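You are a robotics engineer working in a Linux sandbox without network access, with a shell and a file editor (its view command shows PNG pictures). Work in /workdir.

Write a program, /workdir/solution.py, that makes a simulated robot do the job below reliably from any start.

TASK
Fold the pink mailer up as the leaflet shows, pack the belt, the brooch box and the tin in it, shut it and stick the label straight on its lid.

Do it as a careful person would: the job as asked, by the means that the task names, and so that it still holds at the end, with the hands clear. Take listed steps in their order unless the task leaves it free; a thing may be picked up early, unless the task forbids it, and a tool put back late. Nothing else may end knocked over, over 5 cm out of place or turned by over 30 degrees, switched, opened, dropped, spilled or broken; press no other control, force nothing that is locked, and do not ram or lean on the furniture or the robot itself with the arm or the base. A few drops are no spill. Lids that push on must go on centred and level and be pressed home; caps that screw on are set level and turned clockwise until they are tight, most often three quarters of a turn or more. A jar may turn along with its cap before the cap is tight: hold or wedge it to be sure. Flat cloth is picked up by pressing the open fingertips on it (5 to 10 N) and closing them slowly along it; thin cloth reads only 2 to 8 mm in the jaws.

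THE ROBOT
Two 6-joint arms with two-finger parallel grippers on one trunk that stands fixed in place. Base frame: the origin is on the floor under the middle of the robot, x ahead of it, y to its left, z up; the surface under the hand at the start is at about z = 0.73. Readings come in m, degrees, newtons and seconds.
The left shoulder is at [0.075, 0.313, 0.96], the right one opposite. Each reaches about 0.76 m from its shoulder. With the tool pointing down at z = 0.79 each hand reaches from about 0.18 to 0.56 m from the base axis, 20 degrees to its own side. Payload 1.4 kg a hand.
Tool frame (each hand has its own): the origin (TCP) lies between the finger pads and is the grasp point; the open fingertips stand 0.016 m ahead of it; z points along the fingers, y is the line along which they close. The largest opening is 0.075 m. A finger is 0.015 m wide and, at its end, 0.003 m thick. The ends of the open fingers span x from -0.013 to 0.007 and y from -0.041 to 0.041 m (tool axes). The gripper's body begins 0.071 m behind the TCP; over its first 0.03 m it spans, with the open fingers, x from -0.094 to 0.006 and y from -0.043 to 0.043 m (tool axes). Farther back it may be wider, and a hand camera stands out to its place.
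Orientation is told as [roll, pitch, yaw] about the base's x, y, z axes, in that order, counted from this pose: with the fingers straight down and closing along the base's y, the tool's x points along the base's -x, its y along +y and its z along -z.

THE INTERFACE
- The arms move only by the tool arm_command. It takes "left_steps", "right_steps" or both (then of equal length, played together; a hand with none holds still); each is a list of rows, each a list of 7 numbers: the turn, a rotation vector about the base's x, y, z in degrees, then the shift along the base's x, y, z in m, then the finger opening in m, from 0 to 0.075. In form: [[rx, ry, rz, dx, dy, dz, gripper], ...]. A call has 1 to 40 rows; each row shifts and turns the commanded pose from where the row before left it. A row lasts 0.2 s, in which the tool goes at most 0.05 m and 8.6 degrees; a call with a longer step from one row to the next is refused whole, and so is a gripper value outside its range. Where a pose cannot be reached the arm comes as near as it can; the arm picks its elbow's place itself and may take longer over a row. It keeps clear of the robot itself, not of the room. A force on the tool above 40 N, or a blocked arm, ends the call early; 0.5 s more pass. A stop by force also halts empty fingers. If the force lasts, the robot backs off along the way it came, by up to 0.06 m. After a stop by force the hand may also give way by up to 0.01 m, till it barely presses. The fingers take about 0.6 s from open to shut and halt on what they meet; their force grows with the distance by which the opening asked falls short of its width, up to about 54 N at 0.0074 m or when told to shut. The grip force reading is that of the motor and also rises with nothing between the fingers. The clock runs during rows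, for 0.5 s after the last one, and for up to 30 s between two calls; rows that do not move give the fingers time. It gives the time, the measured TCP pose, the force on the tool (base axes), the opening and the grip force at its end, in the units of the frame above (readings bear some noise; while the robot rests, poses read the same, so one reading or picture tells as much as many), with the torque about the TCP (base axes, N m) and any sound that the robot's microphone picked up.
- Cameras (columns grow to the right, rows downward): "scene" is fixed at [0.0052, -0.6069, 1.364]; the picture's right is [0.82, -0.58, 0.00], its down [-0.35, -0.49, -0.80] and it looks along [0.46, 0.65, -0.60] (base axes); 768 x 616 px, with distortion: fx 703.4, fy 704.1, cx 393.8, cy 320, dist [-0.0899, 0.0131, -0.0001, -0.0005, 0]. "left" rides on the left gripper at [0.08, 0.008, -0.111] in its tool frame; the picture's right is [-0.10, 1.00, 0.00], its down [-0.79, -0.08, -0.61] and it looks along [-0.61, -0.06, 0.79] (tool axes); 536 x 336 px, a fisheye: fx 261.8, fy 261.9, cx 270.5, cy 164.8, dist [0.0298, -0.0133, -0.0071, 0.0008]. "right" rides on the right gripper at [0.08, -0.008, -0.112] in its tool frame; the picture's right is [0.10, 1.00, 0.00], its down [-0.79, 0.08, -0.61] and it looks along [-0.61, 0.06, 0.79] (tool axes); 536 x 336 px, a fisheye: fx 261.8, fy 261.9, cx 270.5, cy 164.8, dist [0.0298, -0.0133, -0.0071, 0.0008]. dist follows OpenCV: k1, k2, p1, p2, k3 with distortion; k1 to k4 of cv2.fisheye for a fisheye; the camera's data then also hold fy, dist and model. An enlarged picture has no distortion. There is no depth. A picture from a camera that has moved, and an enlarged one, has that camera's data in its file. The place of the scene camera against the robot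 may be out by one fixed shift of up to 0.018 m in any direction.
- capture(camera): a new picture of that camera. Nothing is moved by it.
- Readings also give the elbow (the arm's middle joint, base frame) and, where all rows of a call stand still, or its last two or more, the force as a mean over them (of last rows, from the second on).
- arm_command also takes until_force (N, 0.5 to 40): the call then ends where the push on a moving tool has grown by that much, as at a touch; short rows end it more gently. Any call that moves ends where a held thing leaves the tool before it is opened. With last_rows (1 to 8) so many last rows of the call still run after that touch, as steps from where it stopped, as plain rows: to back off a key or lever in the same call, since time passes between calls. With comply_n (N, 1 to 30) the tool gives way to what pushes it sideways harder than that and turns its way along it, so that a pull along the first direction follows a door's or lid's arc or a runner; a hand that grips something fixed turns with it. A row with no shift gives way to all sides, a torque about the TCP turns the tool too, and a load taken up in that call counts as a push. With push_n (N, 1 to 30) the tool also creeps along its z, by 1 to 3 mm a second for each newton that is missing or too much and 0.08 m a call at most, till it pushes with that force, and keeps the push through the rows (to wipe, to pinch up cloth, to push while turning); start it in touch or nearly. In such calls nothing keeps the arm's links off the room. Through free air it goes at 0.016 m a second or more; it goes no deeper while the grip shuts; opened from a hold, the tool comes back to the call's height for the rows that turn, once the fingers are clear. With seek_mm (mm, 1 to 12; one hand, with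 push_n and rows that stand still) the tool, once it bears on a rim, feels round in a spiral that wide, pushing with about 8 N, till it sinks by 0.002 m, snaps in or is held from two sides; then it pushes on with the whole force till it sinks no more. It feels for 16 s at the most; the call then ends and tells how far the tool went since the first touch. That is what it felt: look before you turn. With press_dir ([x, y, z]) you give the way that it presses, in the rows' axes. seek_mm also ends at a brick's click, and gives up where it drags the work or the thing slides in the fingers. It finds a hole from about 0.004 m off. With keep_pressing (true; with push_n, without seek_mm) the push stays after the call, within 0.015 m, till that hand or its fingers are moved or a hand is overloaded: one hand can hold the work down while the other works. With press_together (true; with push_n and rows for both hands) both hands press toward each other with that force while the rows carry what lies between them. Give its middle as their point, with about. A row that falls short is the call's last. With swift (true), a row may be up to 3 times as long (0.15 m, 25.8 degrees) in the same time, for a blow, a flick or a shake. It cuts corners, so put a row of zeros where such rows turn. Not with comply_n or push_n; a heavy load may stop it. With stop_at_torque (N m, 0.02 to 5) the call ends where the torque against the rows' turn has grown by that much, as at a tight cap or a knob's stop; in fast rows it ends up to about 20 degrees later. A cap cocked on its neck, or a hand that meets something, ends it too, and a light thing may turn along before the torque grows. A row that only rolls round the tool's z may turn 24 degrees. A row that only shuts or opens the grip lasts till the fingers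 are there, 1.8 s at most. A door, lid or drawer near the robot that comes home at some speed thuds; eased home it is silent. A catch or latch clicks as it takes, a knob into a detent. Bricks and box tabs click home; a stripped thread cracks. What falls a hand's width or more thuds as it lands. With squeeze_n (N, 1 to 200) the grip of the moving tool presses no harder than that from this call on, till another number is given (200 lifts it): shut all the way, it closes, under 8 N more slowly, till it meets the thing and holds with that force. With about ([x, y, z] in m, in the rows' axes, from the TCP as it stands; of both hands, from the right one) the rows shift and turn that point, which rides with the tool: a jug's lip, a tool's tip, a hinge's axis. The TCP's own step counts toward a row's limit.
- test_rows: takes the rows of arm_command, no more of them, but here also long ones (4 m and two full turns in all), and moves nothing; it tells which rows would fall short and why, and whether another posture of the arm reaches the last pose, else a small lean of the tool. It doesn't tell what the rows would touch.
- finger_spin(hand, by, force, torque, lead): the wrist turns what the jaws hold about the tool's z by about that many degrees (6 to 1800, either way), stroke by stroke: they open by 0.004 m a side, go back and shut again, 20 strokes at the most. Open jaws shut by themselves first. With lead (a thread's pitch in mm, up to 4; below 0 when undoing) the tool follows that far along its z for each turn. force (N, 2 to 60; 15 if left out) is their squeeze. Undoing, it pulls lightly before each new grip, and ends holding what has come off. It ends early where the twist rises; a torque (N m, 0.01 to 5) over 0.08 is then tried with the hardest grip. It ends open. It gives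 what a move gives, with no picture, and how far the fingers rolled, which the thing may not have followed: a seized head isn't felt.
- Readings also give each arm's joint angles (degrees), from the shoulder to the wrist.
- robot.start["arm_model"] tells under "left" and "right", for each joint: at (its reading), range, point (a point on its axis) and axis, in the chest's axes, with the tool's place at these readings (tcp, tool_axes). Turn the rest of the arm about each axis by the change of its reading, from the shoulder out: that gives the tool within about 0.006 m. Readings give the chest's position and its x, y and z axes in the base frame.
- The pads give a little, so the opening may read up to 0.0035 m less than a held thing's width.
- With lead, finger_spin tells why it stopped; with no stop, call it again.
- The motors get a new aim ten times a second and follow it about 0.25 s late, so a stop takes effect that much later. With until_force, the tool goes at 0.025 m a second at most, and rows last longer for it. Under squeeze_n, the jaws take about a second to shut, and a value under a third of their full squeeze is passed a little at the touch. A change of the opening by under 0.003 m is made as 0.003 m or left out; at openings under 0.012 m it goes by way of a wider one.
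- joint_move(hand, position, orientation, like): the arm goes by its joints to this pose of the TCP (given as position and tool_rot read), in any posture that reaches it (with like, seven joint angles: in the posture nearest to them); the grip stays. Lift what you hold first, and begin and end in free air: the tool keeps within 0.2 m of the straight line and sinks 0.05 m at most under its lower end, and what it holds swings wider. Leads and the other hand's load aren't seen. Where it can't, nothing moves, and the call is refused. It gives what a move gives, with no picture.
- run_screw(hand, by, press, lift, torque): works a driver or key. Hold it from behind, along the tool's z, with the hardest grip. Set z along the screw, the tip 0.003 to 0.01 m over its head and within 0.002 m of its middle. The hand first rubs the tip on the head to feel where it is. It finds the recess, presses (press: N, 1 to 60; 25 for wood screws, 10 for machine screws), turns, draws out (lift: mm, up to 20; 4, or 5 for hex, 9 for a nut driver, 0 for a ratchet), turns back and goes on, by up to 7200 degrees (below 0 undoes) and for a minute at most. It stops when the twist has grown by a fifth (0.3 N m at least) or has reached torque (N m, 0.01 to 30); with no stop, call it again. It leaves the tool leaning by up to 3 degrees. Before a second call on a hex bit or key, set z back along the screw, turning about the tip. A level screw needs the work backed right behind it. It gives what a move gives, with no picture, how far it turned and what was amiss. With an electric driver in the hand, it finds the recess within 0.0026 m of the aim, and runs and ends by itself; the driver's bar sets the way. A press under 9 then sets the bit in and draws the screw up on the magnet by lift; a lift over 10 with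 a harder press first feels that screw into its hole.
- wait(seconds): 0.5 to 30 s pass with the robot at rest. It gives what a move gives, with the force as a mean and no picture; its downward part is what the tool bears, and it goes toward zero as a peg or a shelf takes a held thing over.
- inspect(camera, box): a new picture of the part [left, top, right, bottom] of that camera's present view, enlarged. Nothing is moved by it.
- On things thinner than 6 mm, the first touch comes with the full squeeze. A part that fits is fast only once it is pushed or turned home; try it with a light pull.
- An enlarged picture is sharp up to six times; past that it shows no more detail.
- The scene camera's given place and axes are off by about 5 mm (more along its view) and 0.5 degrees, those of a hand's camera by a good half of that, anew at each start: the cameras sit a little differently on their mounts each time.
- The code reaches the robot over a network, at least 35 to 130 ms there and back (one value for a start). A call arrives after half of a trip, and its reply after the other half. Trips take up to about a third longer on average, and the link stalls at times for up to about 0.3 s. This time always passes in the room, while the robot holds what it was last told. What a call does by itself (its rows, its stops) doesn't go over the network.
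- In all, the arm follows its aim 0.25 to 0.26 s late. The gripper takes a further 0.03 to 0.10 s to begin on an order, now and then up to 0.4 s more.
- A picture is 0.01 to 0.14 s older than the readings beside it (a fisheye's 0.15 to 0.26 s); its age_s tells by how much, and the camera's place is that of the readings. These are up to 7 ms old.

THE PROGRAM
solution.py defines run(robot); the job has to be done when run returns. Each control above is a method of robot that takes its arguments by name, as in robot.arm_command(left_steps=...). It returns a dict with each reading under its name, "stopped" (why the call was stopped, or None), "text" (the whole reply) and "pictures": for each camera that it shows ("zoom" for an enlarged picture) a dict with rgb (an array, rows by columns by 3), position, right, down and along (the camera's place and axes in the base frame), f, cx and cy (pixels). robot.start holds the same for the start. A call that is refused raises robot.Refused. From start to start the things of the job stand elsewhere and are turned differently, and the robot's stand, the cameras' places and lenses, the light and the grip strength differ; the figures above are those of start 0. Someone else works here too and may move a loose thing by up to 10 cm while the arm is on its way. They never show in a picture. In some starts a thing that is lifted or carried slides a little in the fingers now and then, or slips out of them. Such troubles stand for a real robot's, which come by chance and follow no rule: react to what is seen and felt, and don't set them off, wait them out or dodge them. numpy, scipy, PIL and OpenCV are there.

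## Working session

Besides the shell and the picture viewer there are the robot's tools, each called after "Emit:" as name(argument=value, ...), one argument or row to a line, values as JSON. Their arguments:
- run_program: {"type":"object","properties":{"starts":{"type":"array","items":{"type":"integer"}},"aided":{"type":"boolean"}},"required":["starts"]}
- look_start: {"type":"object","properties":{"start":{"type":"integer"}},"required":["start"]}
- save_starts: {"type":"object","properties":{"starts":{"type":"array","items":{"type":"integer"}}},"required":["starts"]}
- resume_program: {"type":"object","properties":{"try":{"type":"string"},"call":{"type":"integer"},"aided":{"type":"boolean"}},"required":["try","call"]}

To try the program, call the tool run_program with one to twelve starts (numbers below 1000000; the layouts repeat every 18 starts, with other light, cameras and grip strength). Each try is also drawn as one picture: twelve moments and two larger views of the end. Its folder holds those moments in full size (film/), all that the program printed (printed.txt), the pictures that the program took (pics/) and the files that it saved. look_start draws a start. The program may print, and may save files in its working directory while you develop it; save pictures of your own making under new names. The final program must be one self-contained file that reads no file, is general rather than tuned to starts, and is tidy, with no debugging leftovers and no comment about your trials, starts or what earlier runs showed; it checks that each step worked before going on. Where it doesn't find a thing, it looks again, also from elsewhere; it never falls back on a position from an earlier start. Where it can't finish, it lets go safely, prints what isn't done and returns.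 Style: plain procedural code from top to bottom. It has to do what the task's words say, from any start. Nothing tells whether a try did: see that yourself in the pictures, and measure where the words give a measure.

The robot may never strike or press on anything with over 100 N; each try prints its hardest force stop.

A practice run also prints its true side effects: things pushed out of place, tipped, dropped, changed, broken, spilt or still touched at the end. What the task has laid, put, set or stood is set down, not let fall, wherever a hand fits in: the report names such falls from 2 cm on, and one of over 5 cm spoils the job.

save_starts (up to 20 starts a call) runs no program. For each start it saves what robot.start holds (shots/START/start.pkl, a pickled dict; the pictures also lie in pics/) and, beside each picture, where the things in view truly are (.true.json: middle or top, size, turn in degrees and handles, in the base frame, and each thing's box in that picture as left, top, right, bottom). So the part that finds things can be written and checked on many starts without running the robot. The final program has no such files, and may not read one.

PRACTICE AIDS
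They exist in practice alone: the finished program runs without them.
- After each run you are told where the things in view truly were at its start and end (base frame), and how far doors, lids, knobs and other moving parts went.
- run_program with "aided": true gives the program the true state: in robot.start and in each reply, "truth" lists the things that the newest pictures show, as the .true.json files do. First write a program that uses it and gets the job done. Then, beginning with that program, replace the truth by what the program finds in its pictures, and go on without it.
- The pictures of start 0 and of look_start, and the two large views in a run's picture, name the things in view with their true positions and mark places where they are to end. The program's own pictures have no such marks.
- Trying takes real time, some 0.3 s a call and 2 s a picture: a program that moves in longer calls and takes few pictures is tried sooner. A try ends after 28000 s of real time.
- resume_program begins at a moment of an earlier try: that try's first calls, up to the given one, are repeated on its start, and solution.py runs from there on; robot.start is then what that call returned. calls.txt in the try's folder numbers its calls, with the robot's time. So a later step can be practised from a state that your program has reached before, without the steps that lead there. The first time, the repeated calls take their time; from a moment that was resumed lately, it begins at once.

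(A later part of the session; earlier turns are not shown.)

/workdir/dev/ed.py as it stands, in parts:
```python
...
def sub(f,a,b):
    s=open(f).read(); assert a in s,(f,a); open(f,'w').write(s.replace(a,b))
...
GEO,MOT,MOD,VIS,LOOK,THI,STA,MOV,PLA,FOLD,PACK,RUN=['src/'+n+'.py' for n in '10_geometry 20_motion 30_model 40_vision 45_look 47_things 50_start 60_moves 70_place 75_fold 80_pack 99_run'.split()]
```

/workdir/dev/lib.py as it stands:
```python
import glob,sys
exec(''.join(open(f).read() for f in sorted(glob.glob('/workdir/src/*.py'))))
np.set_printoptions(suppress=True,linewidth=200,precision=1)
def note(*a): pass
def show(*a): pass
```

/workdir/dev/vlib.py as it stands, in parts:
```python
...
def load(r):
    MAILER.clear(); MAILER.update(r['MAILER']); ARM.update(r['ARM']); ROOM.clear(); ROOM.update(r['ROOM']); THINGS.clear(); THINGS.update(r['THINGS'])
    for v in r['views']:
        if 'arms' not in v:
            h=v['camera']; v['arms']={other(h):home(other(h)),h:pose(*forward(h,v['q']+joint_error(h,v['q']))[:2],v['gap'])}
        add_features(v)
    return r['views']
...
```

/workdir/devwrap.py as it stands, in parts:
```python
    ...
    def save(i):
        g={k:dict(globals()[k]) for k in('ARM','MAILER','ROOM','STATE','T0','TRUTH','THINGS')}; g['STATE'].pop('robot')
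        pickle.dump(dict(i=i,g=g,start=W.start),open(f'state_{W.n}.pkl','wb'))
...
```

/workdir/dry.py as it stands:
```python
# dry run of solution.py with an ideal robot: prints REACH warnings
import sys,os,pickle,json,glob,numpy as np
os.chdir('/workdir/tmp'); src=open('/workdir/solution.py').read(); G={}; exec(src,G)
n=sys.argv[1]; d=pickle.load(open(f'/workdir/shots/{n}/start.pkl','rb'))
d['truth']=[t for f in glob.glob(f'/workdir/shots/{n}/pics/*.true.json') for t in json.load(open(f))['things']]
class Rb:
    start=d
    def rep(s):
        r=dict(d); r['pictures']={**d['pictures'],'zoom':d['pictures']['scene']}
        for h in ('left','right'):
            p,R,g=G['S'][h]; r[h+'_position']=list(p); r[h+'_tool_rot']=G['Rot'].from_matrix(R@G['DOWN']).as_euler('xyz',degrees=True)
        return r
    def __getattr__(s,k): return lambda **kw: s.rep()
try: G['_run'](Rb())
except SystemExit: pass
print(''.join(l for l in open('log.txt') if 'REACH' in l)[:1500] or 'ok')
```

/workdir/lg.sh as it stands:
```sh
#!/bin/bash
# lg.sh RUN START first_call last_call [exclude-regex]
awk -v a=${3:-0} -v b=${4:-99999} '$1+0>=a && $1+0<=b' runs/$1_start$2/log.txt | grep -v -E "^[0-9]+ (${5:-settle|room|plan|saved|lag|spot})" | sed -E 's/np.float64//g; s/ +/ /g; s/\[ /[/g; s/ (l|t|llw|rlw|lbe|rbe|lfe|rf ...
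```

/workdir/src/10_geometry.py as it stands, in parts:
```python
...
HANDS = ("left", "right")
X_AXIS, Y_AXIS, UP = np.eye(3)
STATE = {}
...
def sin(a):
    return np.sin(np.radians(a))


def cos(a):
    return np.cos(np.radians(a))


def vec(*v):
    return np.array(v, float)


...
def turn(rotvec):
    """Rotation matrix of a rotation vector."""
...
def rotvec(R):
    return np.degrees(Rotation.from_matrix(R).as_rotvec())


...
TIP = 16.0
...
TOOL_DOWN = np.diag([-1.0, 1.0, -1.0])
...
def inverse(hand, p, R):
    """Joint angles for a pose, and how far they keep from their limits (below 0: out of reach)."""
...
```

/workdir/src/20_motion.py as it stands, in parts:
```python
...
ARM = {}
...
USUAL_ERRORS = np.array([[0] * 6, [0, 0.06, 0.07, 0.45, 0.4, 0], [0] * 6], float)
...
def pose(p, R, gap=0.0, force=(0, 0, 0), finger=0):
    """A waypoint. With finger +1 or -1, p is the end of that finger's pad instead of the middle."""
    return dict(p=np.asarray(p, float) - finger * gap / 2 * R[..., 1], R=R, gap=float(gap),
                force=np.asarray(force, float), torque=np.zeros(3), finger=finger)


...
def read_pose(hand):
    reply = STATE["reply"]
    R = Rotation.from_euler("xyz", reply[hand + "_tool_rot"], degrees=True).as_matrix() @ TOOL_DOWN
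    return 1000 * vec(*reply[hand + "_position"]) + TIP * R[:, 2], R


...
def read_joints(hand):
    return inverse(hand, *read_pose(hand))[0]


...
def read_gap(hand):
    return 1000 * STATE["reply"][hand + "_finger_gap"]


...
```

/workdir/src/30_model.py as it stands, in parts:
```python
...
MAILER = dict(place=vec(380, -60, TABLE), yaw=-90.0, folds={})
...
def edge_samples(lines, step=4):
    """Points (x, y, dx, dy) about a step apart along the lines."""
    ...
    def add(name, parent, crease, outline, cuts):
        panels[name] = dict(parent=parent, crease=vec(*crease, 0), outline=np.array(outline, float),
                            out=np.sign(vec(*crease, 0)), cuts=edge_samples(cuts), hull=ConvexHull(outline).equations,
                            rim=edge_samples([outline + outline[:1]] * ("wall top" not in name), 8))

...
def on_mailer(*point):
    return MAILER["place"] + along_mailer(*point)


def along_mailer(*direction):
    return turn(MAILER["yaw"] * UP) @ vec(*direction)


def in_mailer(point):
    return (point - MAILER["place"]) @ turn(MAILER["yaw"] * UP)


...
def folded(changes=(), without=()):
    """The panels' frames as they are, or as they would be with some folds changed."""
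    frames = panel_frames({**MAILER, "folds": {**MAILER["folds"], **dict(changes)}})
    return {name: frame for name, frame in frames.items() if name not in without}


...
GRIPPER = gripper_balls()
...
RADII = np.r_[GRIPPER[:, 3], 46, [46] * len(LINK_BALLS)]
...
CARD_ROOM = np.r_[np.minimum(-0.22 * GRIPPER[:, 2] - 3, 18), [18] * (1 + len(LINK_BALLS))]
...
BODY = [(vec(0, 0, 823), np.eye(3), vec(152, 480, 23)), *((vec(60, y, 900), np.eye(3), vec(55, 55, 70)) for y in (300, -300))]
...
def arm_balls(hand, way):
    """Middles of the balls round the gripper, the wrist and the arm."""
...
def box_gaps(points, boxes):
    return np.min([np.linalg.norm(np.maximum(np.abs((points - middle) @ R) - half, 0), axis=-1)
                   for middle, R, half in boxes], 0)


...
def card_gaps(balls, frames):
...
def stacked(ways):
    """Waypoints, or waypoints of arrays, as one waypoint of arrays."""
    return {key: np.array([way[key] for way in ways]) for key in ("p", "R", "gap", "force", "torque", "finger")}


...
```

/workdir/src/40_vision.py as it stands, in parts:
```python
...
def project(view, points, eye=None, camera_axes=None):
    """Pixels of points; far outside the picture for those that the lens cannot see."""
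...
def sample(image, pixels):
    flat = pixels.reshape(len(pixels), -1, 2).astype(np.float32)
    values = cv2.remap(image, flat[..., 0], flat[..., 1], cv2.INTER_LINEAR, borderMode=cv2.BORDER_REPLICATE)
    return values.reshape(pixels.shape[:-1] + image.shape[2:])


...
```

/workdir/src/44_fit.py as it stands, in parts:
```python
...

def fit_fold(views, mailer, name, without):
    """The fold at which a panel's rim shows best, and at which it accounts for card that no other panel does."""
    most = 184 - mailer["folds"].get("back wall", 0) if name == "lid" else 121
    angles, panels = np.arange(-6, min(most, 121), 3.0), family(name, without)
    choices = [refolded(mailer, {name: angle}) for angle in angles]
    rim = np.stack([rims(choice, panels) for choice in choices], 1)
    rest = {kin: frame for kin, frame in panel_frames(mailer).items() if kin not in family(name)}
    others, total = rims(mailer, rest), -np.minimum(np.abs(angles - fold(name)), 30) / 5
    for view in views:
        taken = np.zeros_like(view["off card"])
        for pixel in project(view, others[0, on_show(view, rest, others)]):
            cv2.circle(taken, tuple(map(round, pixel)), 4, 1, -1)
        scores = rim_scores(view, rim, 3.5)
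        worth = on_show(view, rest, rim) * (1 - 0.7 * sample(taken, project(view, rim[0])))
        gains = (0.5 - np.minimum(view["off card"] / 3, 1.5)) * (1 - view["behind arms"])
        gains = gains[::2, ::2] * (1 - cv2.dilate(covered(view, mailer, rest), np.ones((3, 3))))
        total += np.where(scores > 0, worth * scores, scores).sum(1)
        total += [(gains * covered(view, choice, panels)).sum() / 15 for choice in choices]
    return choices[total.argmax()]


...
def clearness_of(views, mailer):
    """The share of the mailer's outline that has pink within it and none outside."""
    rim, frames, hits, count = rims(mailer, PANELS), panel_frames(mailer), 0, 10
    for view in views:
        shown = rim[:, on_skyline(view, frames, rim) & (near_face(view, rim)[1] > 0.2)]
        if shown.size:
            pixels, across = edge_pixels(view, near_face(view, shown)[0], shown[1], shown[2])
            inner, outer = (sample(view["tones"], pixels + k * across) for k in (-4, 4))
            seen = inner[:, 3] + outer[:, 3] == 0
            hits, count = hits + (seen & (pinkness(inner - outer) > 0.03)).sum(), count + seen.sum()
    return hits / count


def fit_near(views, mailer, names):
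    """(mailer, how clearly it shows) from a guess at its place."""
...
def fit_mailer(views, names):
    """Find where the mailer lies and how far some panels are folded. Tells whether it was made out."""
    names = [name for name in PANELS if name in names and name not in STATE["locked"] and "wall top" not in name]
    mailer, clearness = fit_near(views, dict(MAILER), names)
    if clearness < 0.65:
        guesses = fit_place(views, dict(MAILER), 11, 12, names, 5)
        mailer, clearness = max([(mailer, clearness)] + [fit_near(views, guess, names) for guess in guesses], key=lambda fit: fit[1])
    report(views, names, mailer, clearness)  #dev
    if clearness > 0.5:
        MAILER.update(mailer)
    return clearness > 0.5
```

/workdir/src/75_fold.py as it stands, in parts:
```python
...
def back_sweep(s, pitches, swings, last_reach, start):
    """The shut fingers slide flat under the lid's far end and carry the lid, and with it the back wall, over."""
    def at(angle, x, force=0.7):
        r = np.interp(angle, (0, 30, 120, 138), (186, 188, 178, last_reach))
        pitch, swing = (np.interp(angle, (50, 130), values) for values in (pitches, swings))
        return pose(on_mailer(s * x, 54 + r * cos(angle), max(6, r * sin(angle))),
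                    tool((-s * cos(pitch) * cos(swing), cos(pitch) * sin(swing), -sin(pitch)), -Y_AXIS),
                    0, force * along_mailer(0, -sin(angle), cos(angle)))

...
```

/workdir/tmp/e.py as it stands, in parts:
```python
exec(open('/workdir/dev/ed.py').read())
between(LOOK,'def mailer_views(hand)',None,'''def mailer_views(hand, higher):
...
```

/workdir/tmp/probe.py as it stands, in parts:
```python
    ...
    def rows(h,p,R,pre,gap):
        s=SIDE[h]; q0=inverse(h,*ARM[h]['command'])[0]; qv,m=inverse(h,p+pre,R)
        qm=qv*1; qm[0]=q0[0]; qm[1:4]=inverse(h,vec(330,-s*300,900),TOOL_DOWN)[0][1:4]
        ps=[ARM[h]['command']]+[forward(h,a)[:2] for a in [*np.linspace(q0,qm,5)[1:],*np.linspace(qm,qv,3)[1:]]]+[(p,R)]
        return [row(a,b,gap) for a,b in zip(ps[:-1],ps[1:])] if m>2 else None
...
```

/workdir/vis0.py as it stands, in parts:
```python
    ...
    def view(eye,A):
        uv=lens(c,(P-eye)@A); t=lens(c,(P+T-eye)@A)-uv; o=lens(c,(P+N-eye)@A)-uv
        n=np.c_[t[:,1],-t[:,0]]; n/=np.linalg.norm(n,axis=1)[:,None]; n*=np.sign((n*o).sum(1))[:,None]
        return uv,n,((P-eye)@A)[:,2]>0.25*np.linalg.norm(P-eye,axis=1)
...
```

```bash
cd /workdir; cat > tmp/blk.py <<'E'
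import sys,pickle,glob,re
exec(open('/workdir/dev/lib.py').read())
for d in sorted(glob.glob('/workdir/runs/07[346]_start*')):
    try: f=open(d+'/replies.pkl','rb')
    except: continue
    prev=None
    while 1:
        try: n,k,kw,rep=pickle.load(f)
        except (EOFError,pickle.UnpicklingError): break
        st=rep.get('stopped') or ''
        if 'blocked' in st:
            h='left' if 'left' in st else 'right'; row=int(re.search(r'row (\d+)',st)[1]); rows=np.array(kw[h+'_steps'])[:row]
            STATE['reply']=prev; p,R=read_pose(h); q0=read_joints(h); t=p-TIP*R[:,2]
            for r in rows: R=turn(r[:3])@R; t=t+1000*r[3:6]
            q1=inverse(h,t+TIP*R[:,2],R)[0]
            print(d[-11:],n,h[0],f"row {row}/{len(kw[h+'_steps'])}",'shift',(1000*rows[:,3:6].sum(0)).round(),'turn',rows[:,:3].sum(0).round(),'q',q0.round(),'dq',(q1-q0).round(1))
        if 'left_position' in rep: prev=rep
E
python3 tmp/blk.py | sed -E 's/ +/ /g; s/\[ /[/g; s/\.([] ])/\1/g' | head -40
```

```text
/073_start0 409 l row 16/16 shift [-41 17 -1] turn [-9 -20 -3] q [27 68 54 65 90 94] dq [1.2 -25.6 53.4 -49.2 1.6 -1.7]
/073_start0 411 l row 17/17 shift [-89 57 -63] turn [14 18 -3] q [29 43 106 8 93 96] dq [0.2 4.8 3.5 13.9 3 -3.6]
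/073_start0 413 l row 17/17 shift [-93 61 -65] turn [14 18 -3] q [29 43 105 8 93 96] dq [0 4.6 4.5 13.6 3.2 -3.3]
073_start10 499 l row 16/16 shift [-36 12 5] turn [-8 -20 -3] q [27 56 76 50 89 98] dq [1.7 -19.7 41.8 -43.7 2.7 -1.6]
073_start10 501 l row 17/17 shift [-90 54 -62] turn [13 18 -3] q [28 37 117 -1 94 100] dq [0 4 4.6 12.8 1.7 -3.9]
073_start10 503 l row 17/17 shift [-90 57 -63] turn [13 18 -3] q [29 37 117 -1 93 100] dq [-0.1 4 4.6 13.2 2.4 -3.7]
073_start17 248 r row 2/2 shift [11 2 10] turn [0 -1 -0] q [30 22 134 -1 92 97] dq [-0.5 -0.8 -1.7 1.2 0 -0.3]
074_start18 1651 l row 2/2 shift [-2 -0 -2] turn [0 1 -0] q [39 16 149 -55 82 -76] dq [0.1 -0.1 0.2 0.4 -0.4 0.2]
074_start18 1653 l row 5/5 shift [-34 15 -66] turn [7 14 -2] q [39 16 149 -56 83 -76] dq [0 1.6 1.5 11.8 -2.9 2.7]
074_start18 1661 l row 13/13 shift [11 12 2] turn [2 -2 3] q [39 16 148 -53 83 -76] dq [-0.9 0.5 -0.5 -0.2 3.2 -1.4]
074_start18 1663 l row 4/4 shift [-39 17 -71] turn [8 14 -2] q [38 16 148 -55 84 -76] dq [0.6 1.9 2.4 11.2 -2.1 2.2]
074_start18 1665 l row 4/4 shift [-40 17 -73] turn [8 14 -2] q [38 16 148 -55 84 -76] dq [0.6 2.5 2.4 11 -2.4 2.1]
074_start23 1217 l row 6/6 shift [-20 13 -12] turn [2 5 -1] q [43 33 128 -31 122 31] dq [0 -1.4 2.1 4.7 -1.2 0.7]
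074_start24 1287 l row 3/3 shift [-33 24 -67] turn [8 13 1] q [36 14 147 -49 78 -71] dq [-0 2.4 1.8 10.8 -0 1.5]
074_start24 1289 l row 4/4 shift [-30 22 -67] turn [8 13 1] q [36 14 147 -50 78 -71] dq [-0.1 2.8 1.2 10.8 0.1 1.7]
074_start24 1291 l row 4/4 shift [-39 21 -66] turn [7 14 0] q [36 14 147 -50 79 -71] dq [0.5 1.3 2.7 11 -0.5 2 ]
074_start24 1338 l row 3/3 shift [-34 24 -68] turn [8 13 1] q [36 16 147 -51 78 -72] dq [-0 2.3 2.1 10.6 -0 1.6]
074_start24 1383 l row 2/2 shift [-1 1 -1] turn [0 0 -0] q [35 16 147 -50 78 -72] dq [-0 -0.1 0.1 0.2 -0 -0 ]
074_start24 1385 l row 5/5 shift [-35 17 -62] turn [6 13 -1] q [35 16 147 -51 79 -72] dq [0.2 1.9 2.2 9.4 -1.6 2 ]
074_start24 1389 l row 3/3 shift [-4 -10 3] turn [-2 0 -2] q [35 16 147 -50 79 -72] dq [0.6 0 -0.2 -0.6 -1.9 1 ]
074_start24 1395 l row 3/3 shift [-4 1 -5] turn [0 1 -0] q [35 15 147 -50 81 -71] dq [0 -0.2 0.4 0.9 -0.2 0.1]
074_start24 1399 l row 4/4 shift [-2 3 -4] turn [1 1 0] q [34 16 147 -50 82 -71] dq [-0.1 -0.2 0.4 0.9 0.1 -0.1]
074_start24 1401 l row 12/12 shift [-71 -22 -68] turn [4 17 -13] q [34 16 146 -53 85 -70] dq [2.9 0.7 3 12.2 -12.4 0.9]
074_start24 1405 l row 2/2 shift [18 15 6] turn [2 -4 5] q [35 16 147 -50 79 -71] dq [-1.2 1.1 -1 -1.5 4.4 -2.1]
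074_start24 1407 l row 5/5 shift [-42 9 -64] turn [7 13 -3] q [34 16 147 -52 80 -71] dq [1.2 1.6 2.2 10.9 -2.4 0.5]
074_start24 1409 l row 5/5 shift [-40 11 -62] turn [7 13 -3] q [35 16 147 -52 80 -71] dq [0.9 1.4 2.2 10.5 -2.4 0.8]
074_start24 1468 l row 3/3 shift [-32 21 -65] turn [7 13 1] q [36 16 147 -53 84 -70] dq [0 2.5 1.8 10 -0.3 1.7]
074_start24 1513 l row 2/2 shift [-1 -4 1] turn [-1 0 -1] q [36 17 147 -53 84 -71] dq [0.2 0 -0.1 -0.2 -0.7 0.3]
074_start24 1519 l row 3/3 shift [5 12 -2] turn [2 -1 2] q [36 17 147 -53 84 -70] dq [-0.7 0.1 0.1 0.5 2.4 -1.1]
074_start24 1523 l row 3/3 shift [-11 -11 -4] turn [-1 2 -3] q [35 17 147 -53 85 -70] dq [0.8 -0.4 0.5 0.7 -2.8 1.4]
074_start24 1525 l row 5/5 shift [-49 0 -67] turn [5 16 -6] q [35 17 147 -55 86 -71] dq [1.2 1.1 2.3 11.7 -6.2 2.8]
074_start24 1527 l row 5/5 shift [-47 5 -69] turn [6 15 -4] q [35 17 147 -55 84 -71] dq [1.3 1.6 2.4 11.1 -4.3 2.8]
074_start26 967 l row 12/12 shift [-2 1 -1] turn [-1 -0 1] q [32 33 135 -24 119 32] dq [-0.2 -0.2 0.9 -0.9 -0.4 1.4]
074_start26 969 l row 14/14 shift [-97 57 -57] turn [12 22 -1] q [32 34 134 -30 117 33] dq [-0.6 3.1 4.3 17.1 -2.1 -0.7]
074_start26 971 l row 14/14 shift [-96 49 -55] turn [9 21 1] q [31 34 134 -29 117 31] dq [-0.2 2.8 4.7 15.7 -2.9 2.3]
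```

```bash
cd /workdir; cat > tmp/blk.py <<'E'
import sys,pickle,glob,re
exec(open('/workdir/dev/lib.py').read())
out=[]
for d in sorted(glob.glob('/workdir/runs/074_start*')):
    f=open(d+'/replies.pkl','rb'); C={}; ok={}
    while 1:
        try: n,k,kw,rep=pickle.load(f)
        except (EOFError,pickle.UnpicklingError): break
        if 'left_position' not in rep or k not in('start','joint_move','arm_command'): continue
        st=rep.get('stopped') or ''; STATE['reply']=rep
        if k=='start':
            for h in HANDS: p,R=read_pose(h); C[h]=(p-TIP*R[:,2],R); ok[h]=True
        if k=='joint_move':
            C[kw['hand']]=(1000*vec(*kw['position']),Rotation.from_euler('xyz',kw['orientation'],degrees=True).as_matrix()@TOOL_DOWN); ok[kw['hand']]=True
        if k=='arm_command':
            for h in HANDS:
                t,R=C[h]
                for r in np.array(kw.get(h+'_steps',[])): R=turn(r[:3])@R; t=t+1000*r[3:6]
                C[h]=(t,R); p,Rm=read_pose(h)
                if ok[h] and h+'_steps' in kw and (not st or 'blocked' in st):
                    q=read_joints(h); dq=inverse(h,t+TIP*R[:,2],R)[0]-q
                    out.append((int('blocked' in st and h in st),np.linalg.norm(t-p+TIP*Rm[:,2]),np.linalg.norm(rotvec(R@Rm.T)),*dq,*q,np.linalg.norm(rep[h+'_wrist_force'])))
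            if st:
                for h in HANDS: ok[h]=False
o=np.array(out); np.save('/workdir/tmp/blk.npy',o)
print('blocked'); print(o[o[:,0]==1][:,1:].round(1))
nb=o[o[:,0]==0]
for c,nm in((1,'pos'),(2,'rot'),(6,'j4')):
    print(nm); print(nb[np.argsort(-np.abs(nb[:,c]))[:4]][:,1:].round(1))
hi=nb[(np.abs(nb[:,6])>8)]; print('by q4'); 
for a in range(-70,50,15):
    m=hi[(hi[:,12]>=a)&(hi[:,12]<a+15)]
    if len(m): print(a,len(m),m[np.abs(m[:,6]).argmax(),1:].round(1))
E
python3 tmp/blk.py | sed -E 's/ +/ /g; s/\[ /[/g; s/\.([] ])/\1/g'
```

```text
blocked
[[84.4 16.7 -0.5 2.3 2.3 11.2 -3.4 2.7 39.1 16.3 148.5 -55.8 83.3 -76.3 0.8]
 [182.1 35.5 -0.5 8.2 4.4 21.9 -7.1 -0.6 43.6 32.4 127.4 -34.4 122.6 30.9 2.5]
 [82 15.6 0.2 2.2 2.7 10.2 0.3 1.8 36.1 13.8 147.4 -49.7 78.5 -71 0.5]
 [79.8 15.7 0.2 2.5 1.8 11 -0.1 1.8 35.3 15.6 146.7 -51.6 78.4 -71.9 1.8]
 [76.9 15 -0 2.3 1.9 10.4 -0.1 2 35.5 16.1 147.5 -53.6 83.4 -70.9 0.6]
 [129.2 24.9 -0.4 4 4.3 16.4 -2.6 -0.2 31.7 34 134.1 -30 116.7 33.3 2.1]]
pos
[[139.4 26.4 -0.5 6.7 3.4 15.7 -4.8 -0.4 43.5 32.7 127.5 -31.2 121.7 30.6 23.4]
 [124.5 23 -0.3 6.1 3.1 13.5 -6.8 1.6 43 31.2 128.4 -31.3 123 29.8 21.1]
 [119.6 23 -0.1 5.2 3 14.4 -5.1 0.4 43.1 31.8 127.4 -30.2 123 29.8 17.2]
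 [119.4 22.9 -0.1 5.3 3 14.4 -4.9 0.4 43.1 31.8 127.4 -30.2 122.9 29.8 16.6]]
rot
[[139.4 26.4 -0.5 6.7 3.4 15.7 -4.8 -0.4 43.5 32.7 127.5 -31.2 121.7 30.6 23.4]
 [124.5 23 -0.3 6.1 3.1 13.5 -6.8 1.6 43 31.2 128.4 -31.3 123 29.8 21.1]
 [119.6 23 -0.1 5.2 3 14.4 -5.1 0.4 43.1 31.8 127.4 -30.2 123 29.8 17.2]
 [119.4 22.9 -0.1 5.3 3 14.4 -4.9 0.4 43.1 31.8 127.4 -30.2 122.9 29.8 16.6]]
j4
[[139.4 26.4 -0.5 6.7 3.4 15.7 -4.8 -0.4 43.5 32.7 127.5 -31.2 121.7 30.6 23.4]
 [119.6 23 -0.1 5.2 3 14.4 -5.1 0.4 43.1 31.8 127.4 -30.2 123 29.8 17.2]
 [119.4 22.9 -0.1 5.3 3 14.4 -4.9 0.4 43.1 31.8 127.4 -30.2 122.9 29.8 16.6]
 [124.5 23 -0.3 6.1 3.1 13.5 -6.8 1.6 43 31.2 128.4 -31.3 123 29.8 21.1]]
by q4
-70 1 [55.4 11.5 0.4 2.9 1 8.2 -1.2 1.6 50.7 16.1 149 -55.2 118 -67.8 6.9]
-55 7 [74 14.4 -0.7 2.3 2 9.6 -2.1 2.1 39.1 16.3 148.7 -54.5 82.3 -75.9 7.7]
-40 56 [139.4 26.4 -0.5 6.7 3.4 15.7 -4.8 -0.4 43.5 32.7 127.5 -31.2 121.7 30.6 23.4]
-25 29 [100.8 19.3 0.1 4.8 2.7 11.8 -3.7 0.7 31.7 33.4 134.5 -24 118.7 31.6 18.6]
-10 8 [59.8 11.6 0.3 -1.1 -2 -8.5 -0.6 1.4 35 23.2 138.4 -6.3 88.7 79.6 3.3]
5 9 [76.3 15.2 -0.8 -1.2 -2.3 -11.4 1.9 1 42.7 15.9 135.2 7 93.5 101.7 9.3]
35 1 [46.4 0.8 -1.1 4.2 3.6 -8.5 -0.3 -0.9 65.5 55.4 77.3 47.1 91.7 -31.2 18.4]
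```

```bash
cd /workdir; cat dev/looks.py dev/t_fit.py dev/s_fit.py; cat dev/ed.py; grep -n "table edge" src/50_start.py; ls tmp/looks | wc -l; W=150 ./lg.sh 074 19 160 700 | grep LOOK | head
```

```text
# cache of the look records with complete truth
exec(open('/workdir/dev/vlib.py').read())
import glob,os
os.makedirs('/workdir/tmp/looks',exist_ok=True)
for d in sorted(glob.glob(f'/workdir/runs/{sys.argv[1]}_start*')):
    for r in records(os.path.basename(d)):
        if r['kind']=='look' and r['views']:
            r.pop('zoom',None); pickle.dump(r,open(f"/workdir/tmp/looks/{os.path.basename(d).replace('start','')}_{r['n']:04d}.pkl",'wb'))
# t_fit.py glob [stride [phase]] ; SHIFT=mm displaces the guess
exec(open('/workdir/dev/vlib.py').read())
import glob,os
def report(views,names,m,c): global GOT; GOT=(m,c,names)
ab=lambda k:''.join(w[0] for w in k.split())
rng=np.random.default_rng(0)
for f in sorted(glob.glob(f'/workdir/tmp/looks/{sys.argv[1]}*'))[int(sys.argv[3]) if len(sys.argv)>3 else 0::int(sys.argv[2]) if len(sys.argv)>2 else 1]:
    r=pickle.load(open(f,'rb')); V=load(r); T=truth_mailer(r); t0=time.time()
    for k,a in T['folds'].items():
        if k not in r['names'] and r['truth'][k]['n']>=r['n']-2 and abs(a-fold(k))>15: MAILER['folds']={**MAILER['folds'],k:a}
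    STATE['locked']=[k for h in HANDS if T['folds'].get(h+' wall top',0)>70 and T['folds'].get(h+' outer wall',0)>82 for k in (*ears(h),h+' inner wall')]
    for k in STATE['locked']: MAILER['folds']={**MAILER['folds'],k:90,k.replace('inner wall','wall top'):90}
    if os.environ.get('SHIFT'):
        a=rng.uniform(0,360); MAILER['place']=MAILER['place']+float(os.environ['SHIFT'])*vec(cos(a),sin(a),0); MAILER['yaw']+=rng.uniform(-15,15)
    was=dict(MAILER); fit_mailer(V,r['names']); m,c,names=GOT
    d=(m['place']-T['place'])@turn(T['yaw']*UP)
    print(os.path.basename(f)[:-4],len(V),f"c={c:.2f} d={d[0]:.1f},{d[1]:.1f},{m['yaw']-T['yaw']:.1f} tilt={r['truth']['pink mailer']['tilt']} t={time.time()-t0:.1f}",
      *[f"{ab(k)}:{was['folds'].get(k,0):.0f}>{m['folds'][k]:.0f}/{T['folds'].get(k,0):.0f}"+'?'*(k not in r['truth'] or r['truth'][k]['n']<r['n']-2) for k in names],flush=True)
    if os.environ.get('DRAW'): sheet([draw_mailer(v['rgb'].copy(),v,m) for v in V],3,536)
import sys,re,numpy as np
E=[];bad=[];C=[]
for l in open(sys.argv[1]):
    m=re.search(r'c=(\S+) d=(\S+),(\S+),(\S+)',l)
    if not m: print(l.strip()); continue
    c,*d=map(float,m.groups()); E.append(d); C.append(c)
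    fs=[(k,float(a),float(b)) for k,a,b,q in re.findall(r'(\w+):-?\d+>(-?\d+)/(-?\d+)(\??)',l) if not q]
    if "tilt=0" not in l and "tilt=1" not in l: continue
    if c<0.66 or max(map(abs,d[:2]))>4.5 or abs(d[2])>2 or any(abs(a-b)>5 for k,a,b in fs): print(l.strip()[:200])
E=np.array(E); print(len(E),'median abs',np.median(np.abs(E),0),'p90',np.percentile(np.abs(E),90,0),'clear',np.percentile(C,[1,10,50]))
import os; os.chdir('/workdir')
def sub(f,a,b):
    s=open(f).read(); assert a in s,(f,a); open(f,'w').write(s.replace(a,b))
def between(f,a,b,new):
    s=open(f).read(); i=s.index(a); j=s.index(b,i) if b else len(s); open(f,'w').write(s[:i]+new+s[j:])
GEO,MOT,MOD,VIS,LOOK,THI,STA,MOV,PLA,FOLD,PACK,RUN=['src/'+n+'.py' for n in '10_geometry 20_motion 30_model 40_vision 45_look 47_things 50_start 60_moves 70_place 75_fold 80_pack 99_run'.split()]
86:    STATE["table edge"] = outline_points()[:, 0].min() - 8
510
232 LOOK 5 c=0.61 moved -0.2,1.5,0.0 fw:7 | err -0.2,1.5,0.0 | M[471 -50 732] -54 t0 fw=8
321 LOOK 5 c=0.59 moved 0.4,0.8,0.2 fw:81 | err -0.3,1.6,0.3 | M[472 -50 732] -54 t0 fw=81
430 LOOK 6 c=0.86 moved 3.2,3.2,-4.1 fw:81 bw:81 l:2 | err -1.3,0.8,-0.6 | M[375 -23 732] -94 t0
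472 LOOK 3 c=0.91 moved 3.3,4.6,0.3 bw:79 | err -0.2,1.4,-0.2 | M[368 -22 732] -90 t0 bw=79 fw=89
583 LOOK 6 c=0.69 moved -0.2,-0.2,0.2 fw:-10 bw:76 rfe:25 rbe:88 | err -1.3,1.2,-0.1 !rfe:25/91 | M[368 -23 731] -90 t0 rbe=88 rfe=91
606 LOOK 6 c=0.66 moved -0.1,-0.0,0.1 fw:-13 bw:76 rfe:36 rbe:88 | err -1.5,1.2,0.0 !rfe:36/91 | M[368 -23 731] -90 t0 rbe=88 rfe=91
629 LOOK 6 c=0.68 moved 0.1,0.1,0.0 fw:-13 bw:76 rfe:26 rbe:89 | err -1.4,1.2,0.0 !rfe:26/91 | M[368 -23 731] -90 t0 rbe=88 rfe=91
652 LOOK 6 c=0.63 moved -0.0,0.0,-0.0 fw:-14 bw:76 rfe:23 rbe:88 | err -1.4,1.3,0.0 !rfe:23/91 | M[368 -23 731] -90 t0 rbe=88 rfe=91
```

```bash
cd /workdir; export OMP_NUM_THREADS=1 OPENBLAS_NUM_THREADS=1; cp -r src old/src_074; python3 - <<'E'
exec(open('/workdir/dev/ed.py').read())
FIT='src/44_fit.py'
sub(FIT,'''def fit_fold(views''','''def off_table(view):
    """The pixels that look past the table's edge, where the floor may have the card's colour."""
    edge, mask = STATE["table edge"], np.zeros_like(view["off card"])
    corners = edge_samples([[(edge, -900), (edge, 900), (edge - 700, 900), (edge - 700, -900), (edge, -900)]], 15)[:, :2]
    return cv2.fillPoly(mask, [project(view, np.c_[corners, 0 * corners[:, 0] + MAILER["place"][2]]).astype(np.int32)], 1)


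def fit_fold(views''')
sub(FIT,'''(0.5 - np.minimum(view["off card"] / 3, 1.5)) * (1 - view["behind arms"])''','''np.minimum(0.5 - np.minimum(view["off card"] / 3, 1.5), 0.5 - off_table(view) / 2) * (1 - view["behind arms"])''')
sub('dev/t_fit.py',"r=pickle.load(open(f,'rb')); V=load(r);","r=pickle.load(open(f,'rb')); STATE['table edge']=[232,290,121,187,204,275,148,324,316,159,174,276,179,214,286,235,272,300][int(f.split('_')[-2])%18]+8; V=load(r);")
E
python3 dev/t_fit.py 074_19 | cut -c1-150
```

```text
074_19_0232 5 c=0.61 d=-0.2,1.5,0.0 tilt=0 t=9.1 fw:9>7/8
074_19_0321 5 c=0.59 d=-0.3,1.6,0.3 tilt=0 t=8.8 fw:82>81/81
074_19_0430 6 c=0.86 d=-1.3,0.8,-0.6 tilt=0 t=1.1 fw:90>81/81 bw:80>81/81 l:0>2/1
074_19_0472 3 c=0.91 d=-0.2,1.4,-0.2 tilt=0 t=0.4 bw:81>79/79
074_19_0583 6 c=0.90 d=-1.0,1.1,-0.0 tilt=0 t=1.3 fw:90>81/81 bw:79>76/76 rfe:91>91/91 rbe:91>89/88
074_19_0606 6 c=0.86 d=-1.2,1.0,0.1 tilt=0 t=1.4 fw:-10>81/81 bw:76>76/76 rfe:25>90/91 rbe:88>88/88
074_19_0629 6 c=0.89 d=-1.3,1.1,0.0 tilt=0 t=1.4 fw:-13>80/81 bw:76>76/76 rfe:36>91/91 rbe:88>89/88
074_19_0652 6 c=0.84 d=-1.1,1.0,0.1 tilt=0 t=1.4 fw:-13>81/81 bw:76>76/76 rfe:26>91/91 rbe:89>88/88
```

```bash
cd /workdir; export OMP_NUM_THREADS=1 OPENBLAS_NUM_THREADS=1; python3 - <<'E'
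exec(open('/workdir/dev/ed.py').read())
FIT='src/44_fit.py'
sub(FIT,'0.5 - off_table(view) / 2)','0.5 - view["off table"] / 2)')
sub(FIT,'''            seen = inner[:, 3] + outer[:, 3] == 0
''','''            seen = inner[:, 3] + outer[:, 3] + sample(view["off table"], pixels + 4 * across) == 0
''')
sub(FIT,'''    mailer, clearness = fit_near(views, dict(MAILER), names)
''','''    views = [{**view, "off table": off_table(view)} for view in views]
    mailer, clearness = fit_near(views, dict(MAILER), names)
''')
sub(FOLD,'''cos(pitch) * sin(swing), -sin(pitch)), -Y_AXIS),''','''cos(pitch) * sin(swing), -sin(pitch)), (-s * sin(swing), -cos(swing), 0)),''')
E
cat > tmp/t.py <<'E'
exec(open('/workdir/dev/lib.py').read())
for h in HANDS: ARM[h]=dict(zip(("offset", "sag", "mount"), USUAL_ERRORS))
MAILER['folds']={'front wall':90}
for ang in (7,10,13):
  s=-1; T,pv=turn(ang*along_mailer(0,-s,0)),on_mailer(-s*88,0,0)
  F={n:(T@R,pv+T@(t-pv)) for n,(R,t) in folded(without=('tuck',)).items()}
  print('tip',ang)
  for pitch in (24,28,32,36,40):
    o=[]
    for sw in (-10,0,15,25,35,45):
        P=back_sweep(s,(pitch,55),(sw,0),85,0)
        g=card_gaps(arm_balls('left',stacked(P[1:3])),F)[:,CARD_ROOM>5]
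        o.append(f"{g[0].min():4.0f}/{g[1].min():3.0f}")
    print(pitch,*o)
E
python3 tmp/t.py; python3 dev/t_fit.py 074_19_0[23] | cut -c1-150;  grep -h "rocked" runs/074_start2[135]/log.txt | head -8 | cut -c1-150
```

```text
tip 7
24    6/  6    6/  6    6/  6    6/  6    6/ -6    5/-11
28   12/ 12   12/ 12   12/  8   12/  6   12/ -6    3/-14
32   14/ 14   14/ 14   14/ 10   14/  6   11/ -4    3/-10
36   17/ 17   17/ 14   17/  9   17/  7   12/ -1    3/ -6
40   20/ 20   20/ 14   20/  8   20/  6   12/  2    5/ -2
tip 10
24    6/  6    6/  6    6/  6    6/  0    2/ -3   -4/-10
28   12/ 12   12/ 12   12/  5   12/  4    7/ -2    4/ -6
32   14/ 14   14/ 14   14/  6   14/  2   13/ -4    8/-11
36   17/ 17   17/ 14   17/  7   17/  2   12/ -5    6/-15
40   20/ 20   20/ 15   20/  8   20/  4   10/ -3    4/-10
tip 13
24    6/  6    6/  6    6/  6    6/ -8   -4/-12  -15/-12
28   12/ 12   12/ 12   12/  8   12/ -1   -1/ -6   -6/-14
32   14/ 14   14/ 14   14/  7   14/  4    3/ -5    3/ -9
36   17/ 17   17/ 14   17/  7   17/  2   10/ -2    6/ -7
40   20/ 19   20/ 14   20/  7   20/  2   14/ -2    9/-11
074_19_0232 5 c=0.61 d=-0.2,1.5,0.0 tilt=0 t=8.9 fw:9>7/8
074_19_0321 5 c=0.60 d=-0.3,1.6,0.3 tilt=0 t=8.6 fw:82>81/81
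452 rocked r aim [ 45.  -54.   44.1] is [ 43.1 -52.6  47.9] M[353 -19 751] -107 t8 bw=-1 fw=89 lbe=-13 l=1 rfe=-1 riw=1 row=3 rwt=5
563 rocked r aim [ 45.  -54.   44.1] is [ 44.4 -50.9  46.3] M[370 -19 754] -91 t10 fw=90 llw=1 rbe=1 rfe=-1 riw=2 row=3 rwt=5
660 rocked r aim [ 45.  -54.   44.1] is [ 43.8 -50.4  48.8] M[367 -35 751] -93 t9 fw=89 lbe=12 rfe=-1 riw=1 row=3 rwt=5
1051 rocked r aim [93.6 29.4 28.6] is [94.  30.1 29.7] M[381  10 753] -94 t13 bw=91 fw=83 liw=1 lwt=1 rbe=87 rfe=92 riw=1 rlw=-1 row=10 rwt=2
1145 rocked l aim [-91.5  33.1  15.6] is [-90.5  31.8  15.6] M[396  82 751] -83 t13 bw=91 fw=88 lbe=90 lfe=90 liw=92 llw=-1 low=90 lwt=88 riw=1 rwt=1
404 rocked r aim [ 45.  -54.   44.1] is [ 47.1 -50.7  46.3] M[371 -19 746] -90 t7 fw=90 lbe=-10 rfe=-1 riw=1 row=3 rwt=3
521 rocked r aim [ 45.  -54.   44.1] is [ 45.2 -51.2  47.1] M[375 -15 747] -90 t7 fw=90 lbe=-10 llw=1 rfe=-1 riw=1 row=3 rwt=3
634 rocked r aim [ 45.  -54.   44.1] is [ 44.3 -51.7  50.6] M[379 -11 753] -91 t9 fw=90 lbe=1 llw=1 rfe=-1 riw=2 row=3 rwt=5
```

```bash
cd /workdir; export OMP_NUM_THREADS=1 OPENBLAS_NUM_THREADS=1; cat >> tmp/t.py <<'E'
print()
s=-1; ang=10; T,pv=turn(ang*along_mailer(0,-s,0)),on_mailer(-s*88,0,0)
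F={n:(T@R,pv+T@(t-pv)) for n,(R,t) in folded().items()}
for pitch,sw in ((32,15),(36,25),(40,35)):
    P=back_sweep(s,(pitch,55),(sw,0),85,0); B=arm_balls('left',P[2])
    for n in F:
        g=card_gaps(B+1e-9,{n:F[n]}); g[g==B[:,2]-730-RADII]=99; i=g.argmin()
        if g[i]<20: print(pitch,sw,n,round(g[i]),GRIPPER[i] if i<len(GRIPPER) else i,in_mailer(B[i]))
E
python3 tmp/t.py | tail -n +19; grep -n "def \|^[A-Z]" dev/dry.py | head -20
```

```text
32 15 base 5 [ 4.4  1.6 -3.   1.6  1. ] [-58.1 234.9   6.2]
32 15 front wall 5 [ 4.4  1.6 -3.   1.6  1. ] [-58.1 234.9   6.2]
32 15 back wall 5 [ 4.4  1.6 -3.   1.6  1. ] [-58.1 234.9   6.2]
32 15 lid 5 [ 4.4  1.6 -3.   1.6  1. ] [-58.1 234.9   6.2]
32 15 tuck 2 [  1.  -5. -30.   5.  -1.] [-77.8 233.1  26.1]
32 15 left front ear 5 [ 4.4  1.6 -3.   1.6  1. ] [-58.1 234.9   6.2]
32 15 left back ear 5 [ 4.4  1.6 -3.   1.6  1. ] [-58.1 234.9   6.2]
32 15 left lid wing 5 [ 4.4  1.6 -3.   1.6  1. ] [-58.1 234.9   6.2]
32 15 left outer wall 5 [ 4.4  1.6 -3.   1.6  1. ] [-58.1 234.9   6.2]
32 15 left wall top 5 [ 4.4  1.6 -3.   1.6  1. ] [-58.1 234.9   6.2]
32 15 left inner wall 5 [ 4.4  1.6 -3.   1.6  1. ] [-58.1 234.9   6.2]
32 15 right front ear 5 [ 4.4  1.6 -3.   1.6  1. ] [-58.1 234.9   6.2]
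32 15 right back ear 5 [ 4.4  1.6 -3.   1.6  1. ] [-58.1 234.9   6.2]
32 15 right lid wing 5 [ 4.4  1.6 -3.   1.6  1. ] [-58.1 234.9   6.2]
32 15 right outer wall 5 [ 4.4  1.6 -3.   1.6  1. ] [-58.1 234.9   6.2]
32 15 right wall top 5 [ 4.4  1.6 -3.   1.6  1. ] [-58.1 234.9   6.2]
32 15 right inner wall 5 [ 4.4  1.6 -3.   1.6  1. ] [-58.1 234.9   6.2]
36 25 base 5 [ 4.4  1.6 -3.   1.6  1. ] [-57.2 234.6   6.5]
36 25 front wall 5 [ 4.4  1.6 -3.   1.6  1. ] [-57.2 234.6   6.5]
36 25 back wall 5 [ 4.4  1.6 -3.   1.6  1. ] [-57.2 234.6   6.5]
36 25 lid 2 [ -1.5  -7.5 -42.    7.5  -1. ] [-83.4 228.9  36.8]
36 25 tuck -1 [  1.  -5. -30.   5.  -1.] [-74.9 230.1  27.7]
36 25 left front ear 5 [ 4.4  1.6 -3.   1.6  1. ] [-57.2 234.6   6.5]
36 25 left back ear 5 [ 4.4  1.6 -3.   1.6  1. ] [-57.2 234.6   6.5]
36 25 left lid wing 5 [ 4.4  1.6 -3.   1.6  1. ] [-57.2 234.6   6.5]
36 25 left outer wall 5 [ 4.4  1.6 -3.   1.6  1. ] [-57.2 234.6   6.5]
36 25 left wall top 5 [ 4.4  1.6 -3.   1.6  1. ] [-57.2 234.6   6.5]
36 25 left inner wall 5 [ 4.4  1.6 -3.   1.6  1. ] [-57.2 234.6   6.5]
36 25 right front ear 5 [ 4.4  1.6 -3.   1.6  1. ] [-57.2 234.6   6.5]
36 25 right back ear 5 [ 4.4  1.6 -3.   1.6  1. ] [-57.2 234.6   6.5]
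36 25 right lid wing 5 [ 4.4  1.6 -3.   1.6  1. ] [-57.2 234.6   6.5]
36 25 right outer wall 5 [ 4.4  1.6 -3.   1.6  1. ] [-57.2 234.6   6.5]
36 25 right wall top 5 [ 4.4  1.6 -3.   1.6  1. ] [-57.2 234.6   6.5]
36 25 right inner wall 5 [ 4.4  1.6 -3.   1.6  1. ] [-57.2 234.6   6.5]
40 35 base 5 [ 4.4  1.6 -3.   1.6  1. ] [-56.2 234.5   6.7]
40 35 front wall 5 [ 4.4  1.6 -3.   1.6  1. ] [-56.2 234.5   6.7]
40 35 back wall 5 [ 4.4  1.6 -3.   1.6  1. ] [-56.2 234.5   6.7]
40 35 lid 1 [ -1.5  -7.5 -42.    7.5  -1. ] [-79.3 225.5  38.7]
40 35 tuck -5 [  1.  -5. -30.   5.  -1.] [-71.6 227.8  29.1]
40 35 left front ear 5 [ 4.4  1.6 -3.   1.6  1. ] [-56.2 234.5   6.7]
40 35 left back ear 5 [ 4.4  1.6 -3.   1.6  1. ] [-56.2 234.5   6.7]
40 35 left lid wing -3 [ -7.5  13.5 -70.   13.5   1. ] [-111.3  210.4   40.7]
40 35 left outer wall 5 [ 4.4  1.6 -3.   1.6  1. ] [-56.2 234.5   6.7]
40 35 left wall top 5 [ 4.4  1.6 -3.   1.6  1. ] [-56.2 234.5   6.7]
40 35 left inner wall 5 [ 4.4  1.6 -3.   1.6  1. ] [-56.2 234.5   6.7]
40 35 right front ear 5 [ 4.4  1.6 -3.   1.6  1. ] [-56.2 234.5   6.7]
40 35 right back ear 5 [ 4.4  1.6 -3.   1.6  1. ] [-56.2 234.5   6.7]
40 35 right lid wing 5 [ 4.4  1.6 -3.   1.6  1. ] [-56.2 234.5   6.7]
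40 35 right outer wall 5 [ 4.4  1.6 -3.   1.6  1. ] [-56.2 234.5   6.7]
40 35 right wall top 5 [ 4.4  1.6 -3.   1.6  1. ] [-56.2 234.5   6.7]
40 35 right inner wall 5 [ 4.4  1.6 -3.   1.6  1. ] [-56.2 234.5   6.7]
4:V=os.environ.get('V'); OUT=[]
5:def note(*a):
10:def closeup(*a,**k): pass
16:def take(h): return {'x':1}
17:def look_for(name,hand,places):
21:def spot(*a): return True
23:def push_aside(name,down,w):
27:def play(ways,**o):
34:def jump(h,w): ARM[h]['exact']=True
35:def true_pose(h): return (ARM[h]['aim']['p'],ARM[h]['aim']['R']) if 'aim' in ARM[h] else read_pose(h)
36:def read_gap(h): return ARM[h]['aim']['gap'] if 'aim' in ARM[h] else 75
38:def repeat(step,done,panels,tries):
46:def go(first,last):
```

```bash
cd /workdir; W=230 ./lg.sh 074 27 160 700 "settle|plan|saved|spot|lag|press|dragged" | head -24 | cut -c1-230
```

```text
197 LOOK 6 c=0.97 moved -20.3,-74.0,-26.1 fw:1 | err -0.8,0.8,0.2 | M[264 6 732] -84 t0 
197 place 426.1 [334. 15. 730.6] -58.0 0
197 room both 2.6
240 no view right [270. 50. 230.]
246 LOOK 5 c=0.98 moved -20.5,-69.1,-24.0 fw:0 | err -1.5,1.0,0.3 | M[268 -7 732] -82 t0 
246 place 626.0 [334. 15. 730.6] -58.0 0
246 room both 2.6
289 no view right [270. 50. 230.]
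295 LOOK 5 c=0.97 moved -8.3,-65.8,-25.9 fw:0 | err -1.1,0.3,0.4 | M[278 -15 732] -84 t0 
295 place 825.8 [334. 15. 730.6] -58.0 0
295 room both 2.1
316 TROUBLE the arms cannot make a move: left hand would fall short: row 3 (row 3: the arm would meet the robot's body; short by 0.014 m and 3.0 degrees; another posture of the arm reaches the last pose)
347 LOOK 6 c=0.98 moved 0.6,-0.8,-0.0 fw:-0 | err -0.5,-0.5,0.4 | M[278 -15 732] -84 t0 
347 place 1025.8 [334. 15. 730.6] -58.0 0
347 room both 2.1
368 TROUBLE the arms cannot make a move: left hand would fall short: row 2, 3 (row 2: the arm would meet the robot's body; short by 0.004 m and 1.0 degrees; another posture of the arm reaches the last pose)
399 LOOK 6 c=0.97 moved 0.0,0.1,0.0 fw:0 | err -0.5,-0.5,0.4 | M[278 -15 732] -84 t0 
399 place 1225.8 [334. 15. 730.6] -58.0 0
399 room both 2.1
420 TROUBLE the arms cannot make a move: left hand would fall short: row 2, 3 (row 2: the arm would meet the robot's body; short by 0.004 m and 1.0 degrees; another posture of the arm reaches the last pose)
451 LOOK 6 c=0.98 moved 0.2,0.1,-0.0 fw:-0 | err -0.3,-0.3,0.4 | M[278 -15 732] -84 t0 
451 place 1425.8 [334. 15. 730.6] -58.0 0
451 room both 2.1
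472 TROUBLE the arms cannot make a move: left hand would fall short: row 2, 3 (row 2: the arm would meet the robot's body; short by 0.004 m and 1.0 degrees; another posture of the arm reaches the last pose)
```

```bash
cd /workdir; cat > tmp/grd.py <<'E'
import sys,pickle,glob,re
exec(open('/workdir/dev/lib.py').read())
for d in sorted(glob.glob(f'/workdir/runs/{sys.argv[1]}_start*')):
    try: f=open(d+'/replies.pkl','rb')
    except: continue
    C={}; seen=set()
    while 1:
        try: n,k,kw,rep=pickle.load(f)
        except (EOFError,pickle.UnpicklingError): break
        if k=='test_rows' and 'would meet' in rep['text']:
            m=re.search(r'(\w+) hand would fall short: row (\d+).*?would meet ([^;]*)',rep['text']); h,row=m[1],int(m[2]); t,R=C[h]
            for r in np.array(kw[h+'_steps'])[:row]: R=turn(r[:3])@R; t=t+1000*r[3:6]
            B=arm_balls(h,pose(t+TIP*R[:,2],R,read_gap(h))); g=box_gaps(B,BODY)-RADII; i=g.argmin(); j=(B[:,0]-RADII)[:-7].argmin()
            key=(h,round(g[i]/3))
            if key not in seen: print(d[-11:],n,h,m[3],'gap',round(g[i]),'ball',i-len(GRIPPER),B[i].round(),RADII[i],'| nearest x',j-len(GRIPPER),B[j].round(),RADII[j],'tip',(t+TIP*R[:,2]).round())
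            seen.add(key)
        if 'left_position' not in rep or k not in('start','joint_move','arm_command'): continue
        st=rep.get('stopped') or ''; STATE['reply']=rep
        if k=='joint_move': C[kw['hand']]=(1000*vec(*kw['position']),Rotation.from_euler('xyz',kw['orientation'],degrees=True).as_matrix()@TOOL_DOWN)
        for h in HANDS:
            if k=='start' or st: p,R=read_pose(h); C[h]=(p-TIP*R[:,2],R)
            elif k=='arm_command':
                t,R=C[h]
                for r in np.array(kw.get(h+'_steps',[])): R=turn(r[:3])@R; t=t+1000*r[3:6]
                C[h]=(t,R)
E
python3 tmp/grd.py '07[3-6]'| sed -E 's/ +/ /g; s/\[ /[/g; s/\.([] ])/\1/g'
```

```text
074_start27 316 left the robot's body gap 6 ball -10 [175 137 846] 17.0 | nearest x -10 [175 137 846] 17.0 tip [206 181 726]
074_start27 368 left the robot's body gap 12 ball -10 [181 133 846] 17.0 | nearest x -10 [181 133 846] 17.0 tip [219 175 726]
076_start22 254 right the robot's body gap 17 ball -1 [193 78 839] 24.0 | nearest x -1 [193 78 839] 24.0 tip [285 119 716]
076_start22 350 right the robot's body gap 16 ball -1 [190 55 789] 24.0 | nearest x -1 [190 55 789] 24.0 tip [310 107 698]
```

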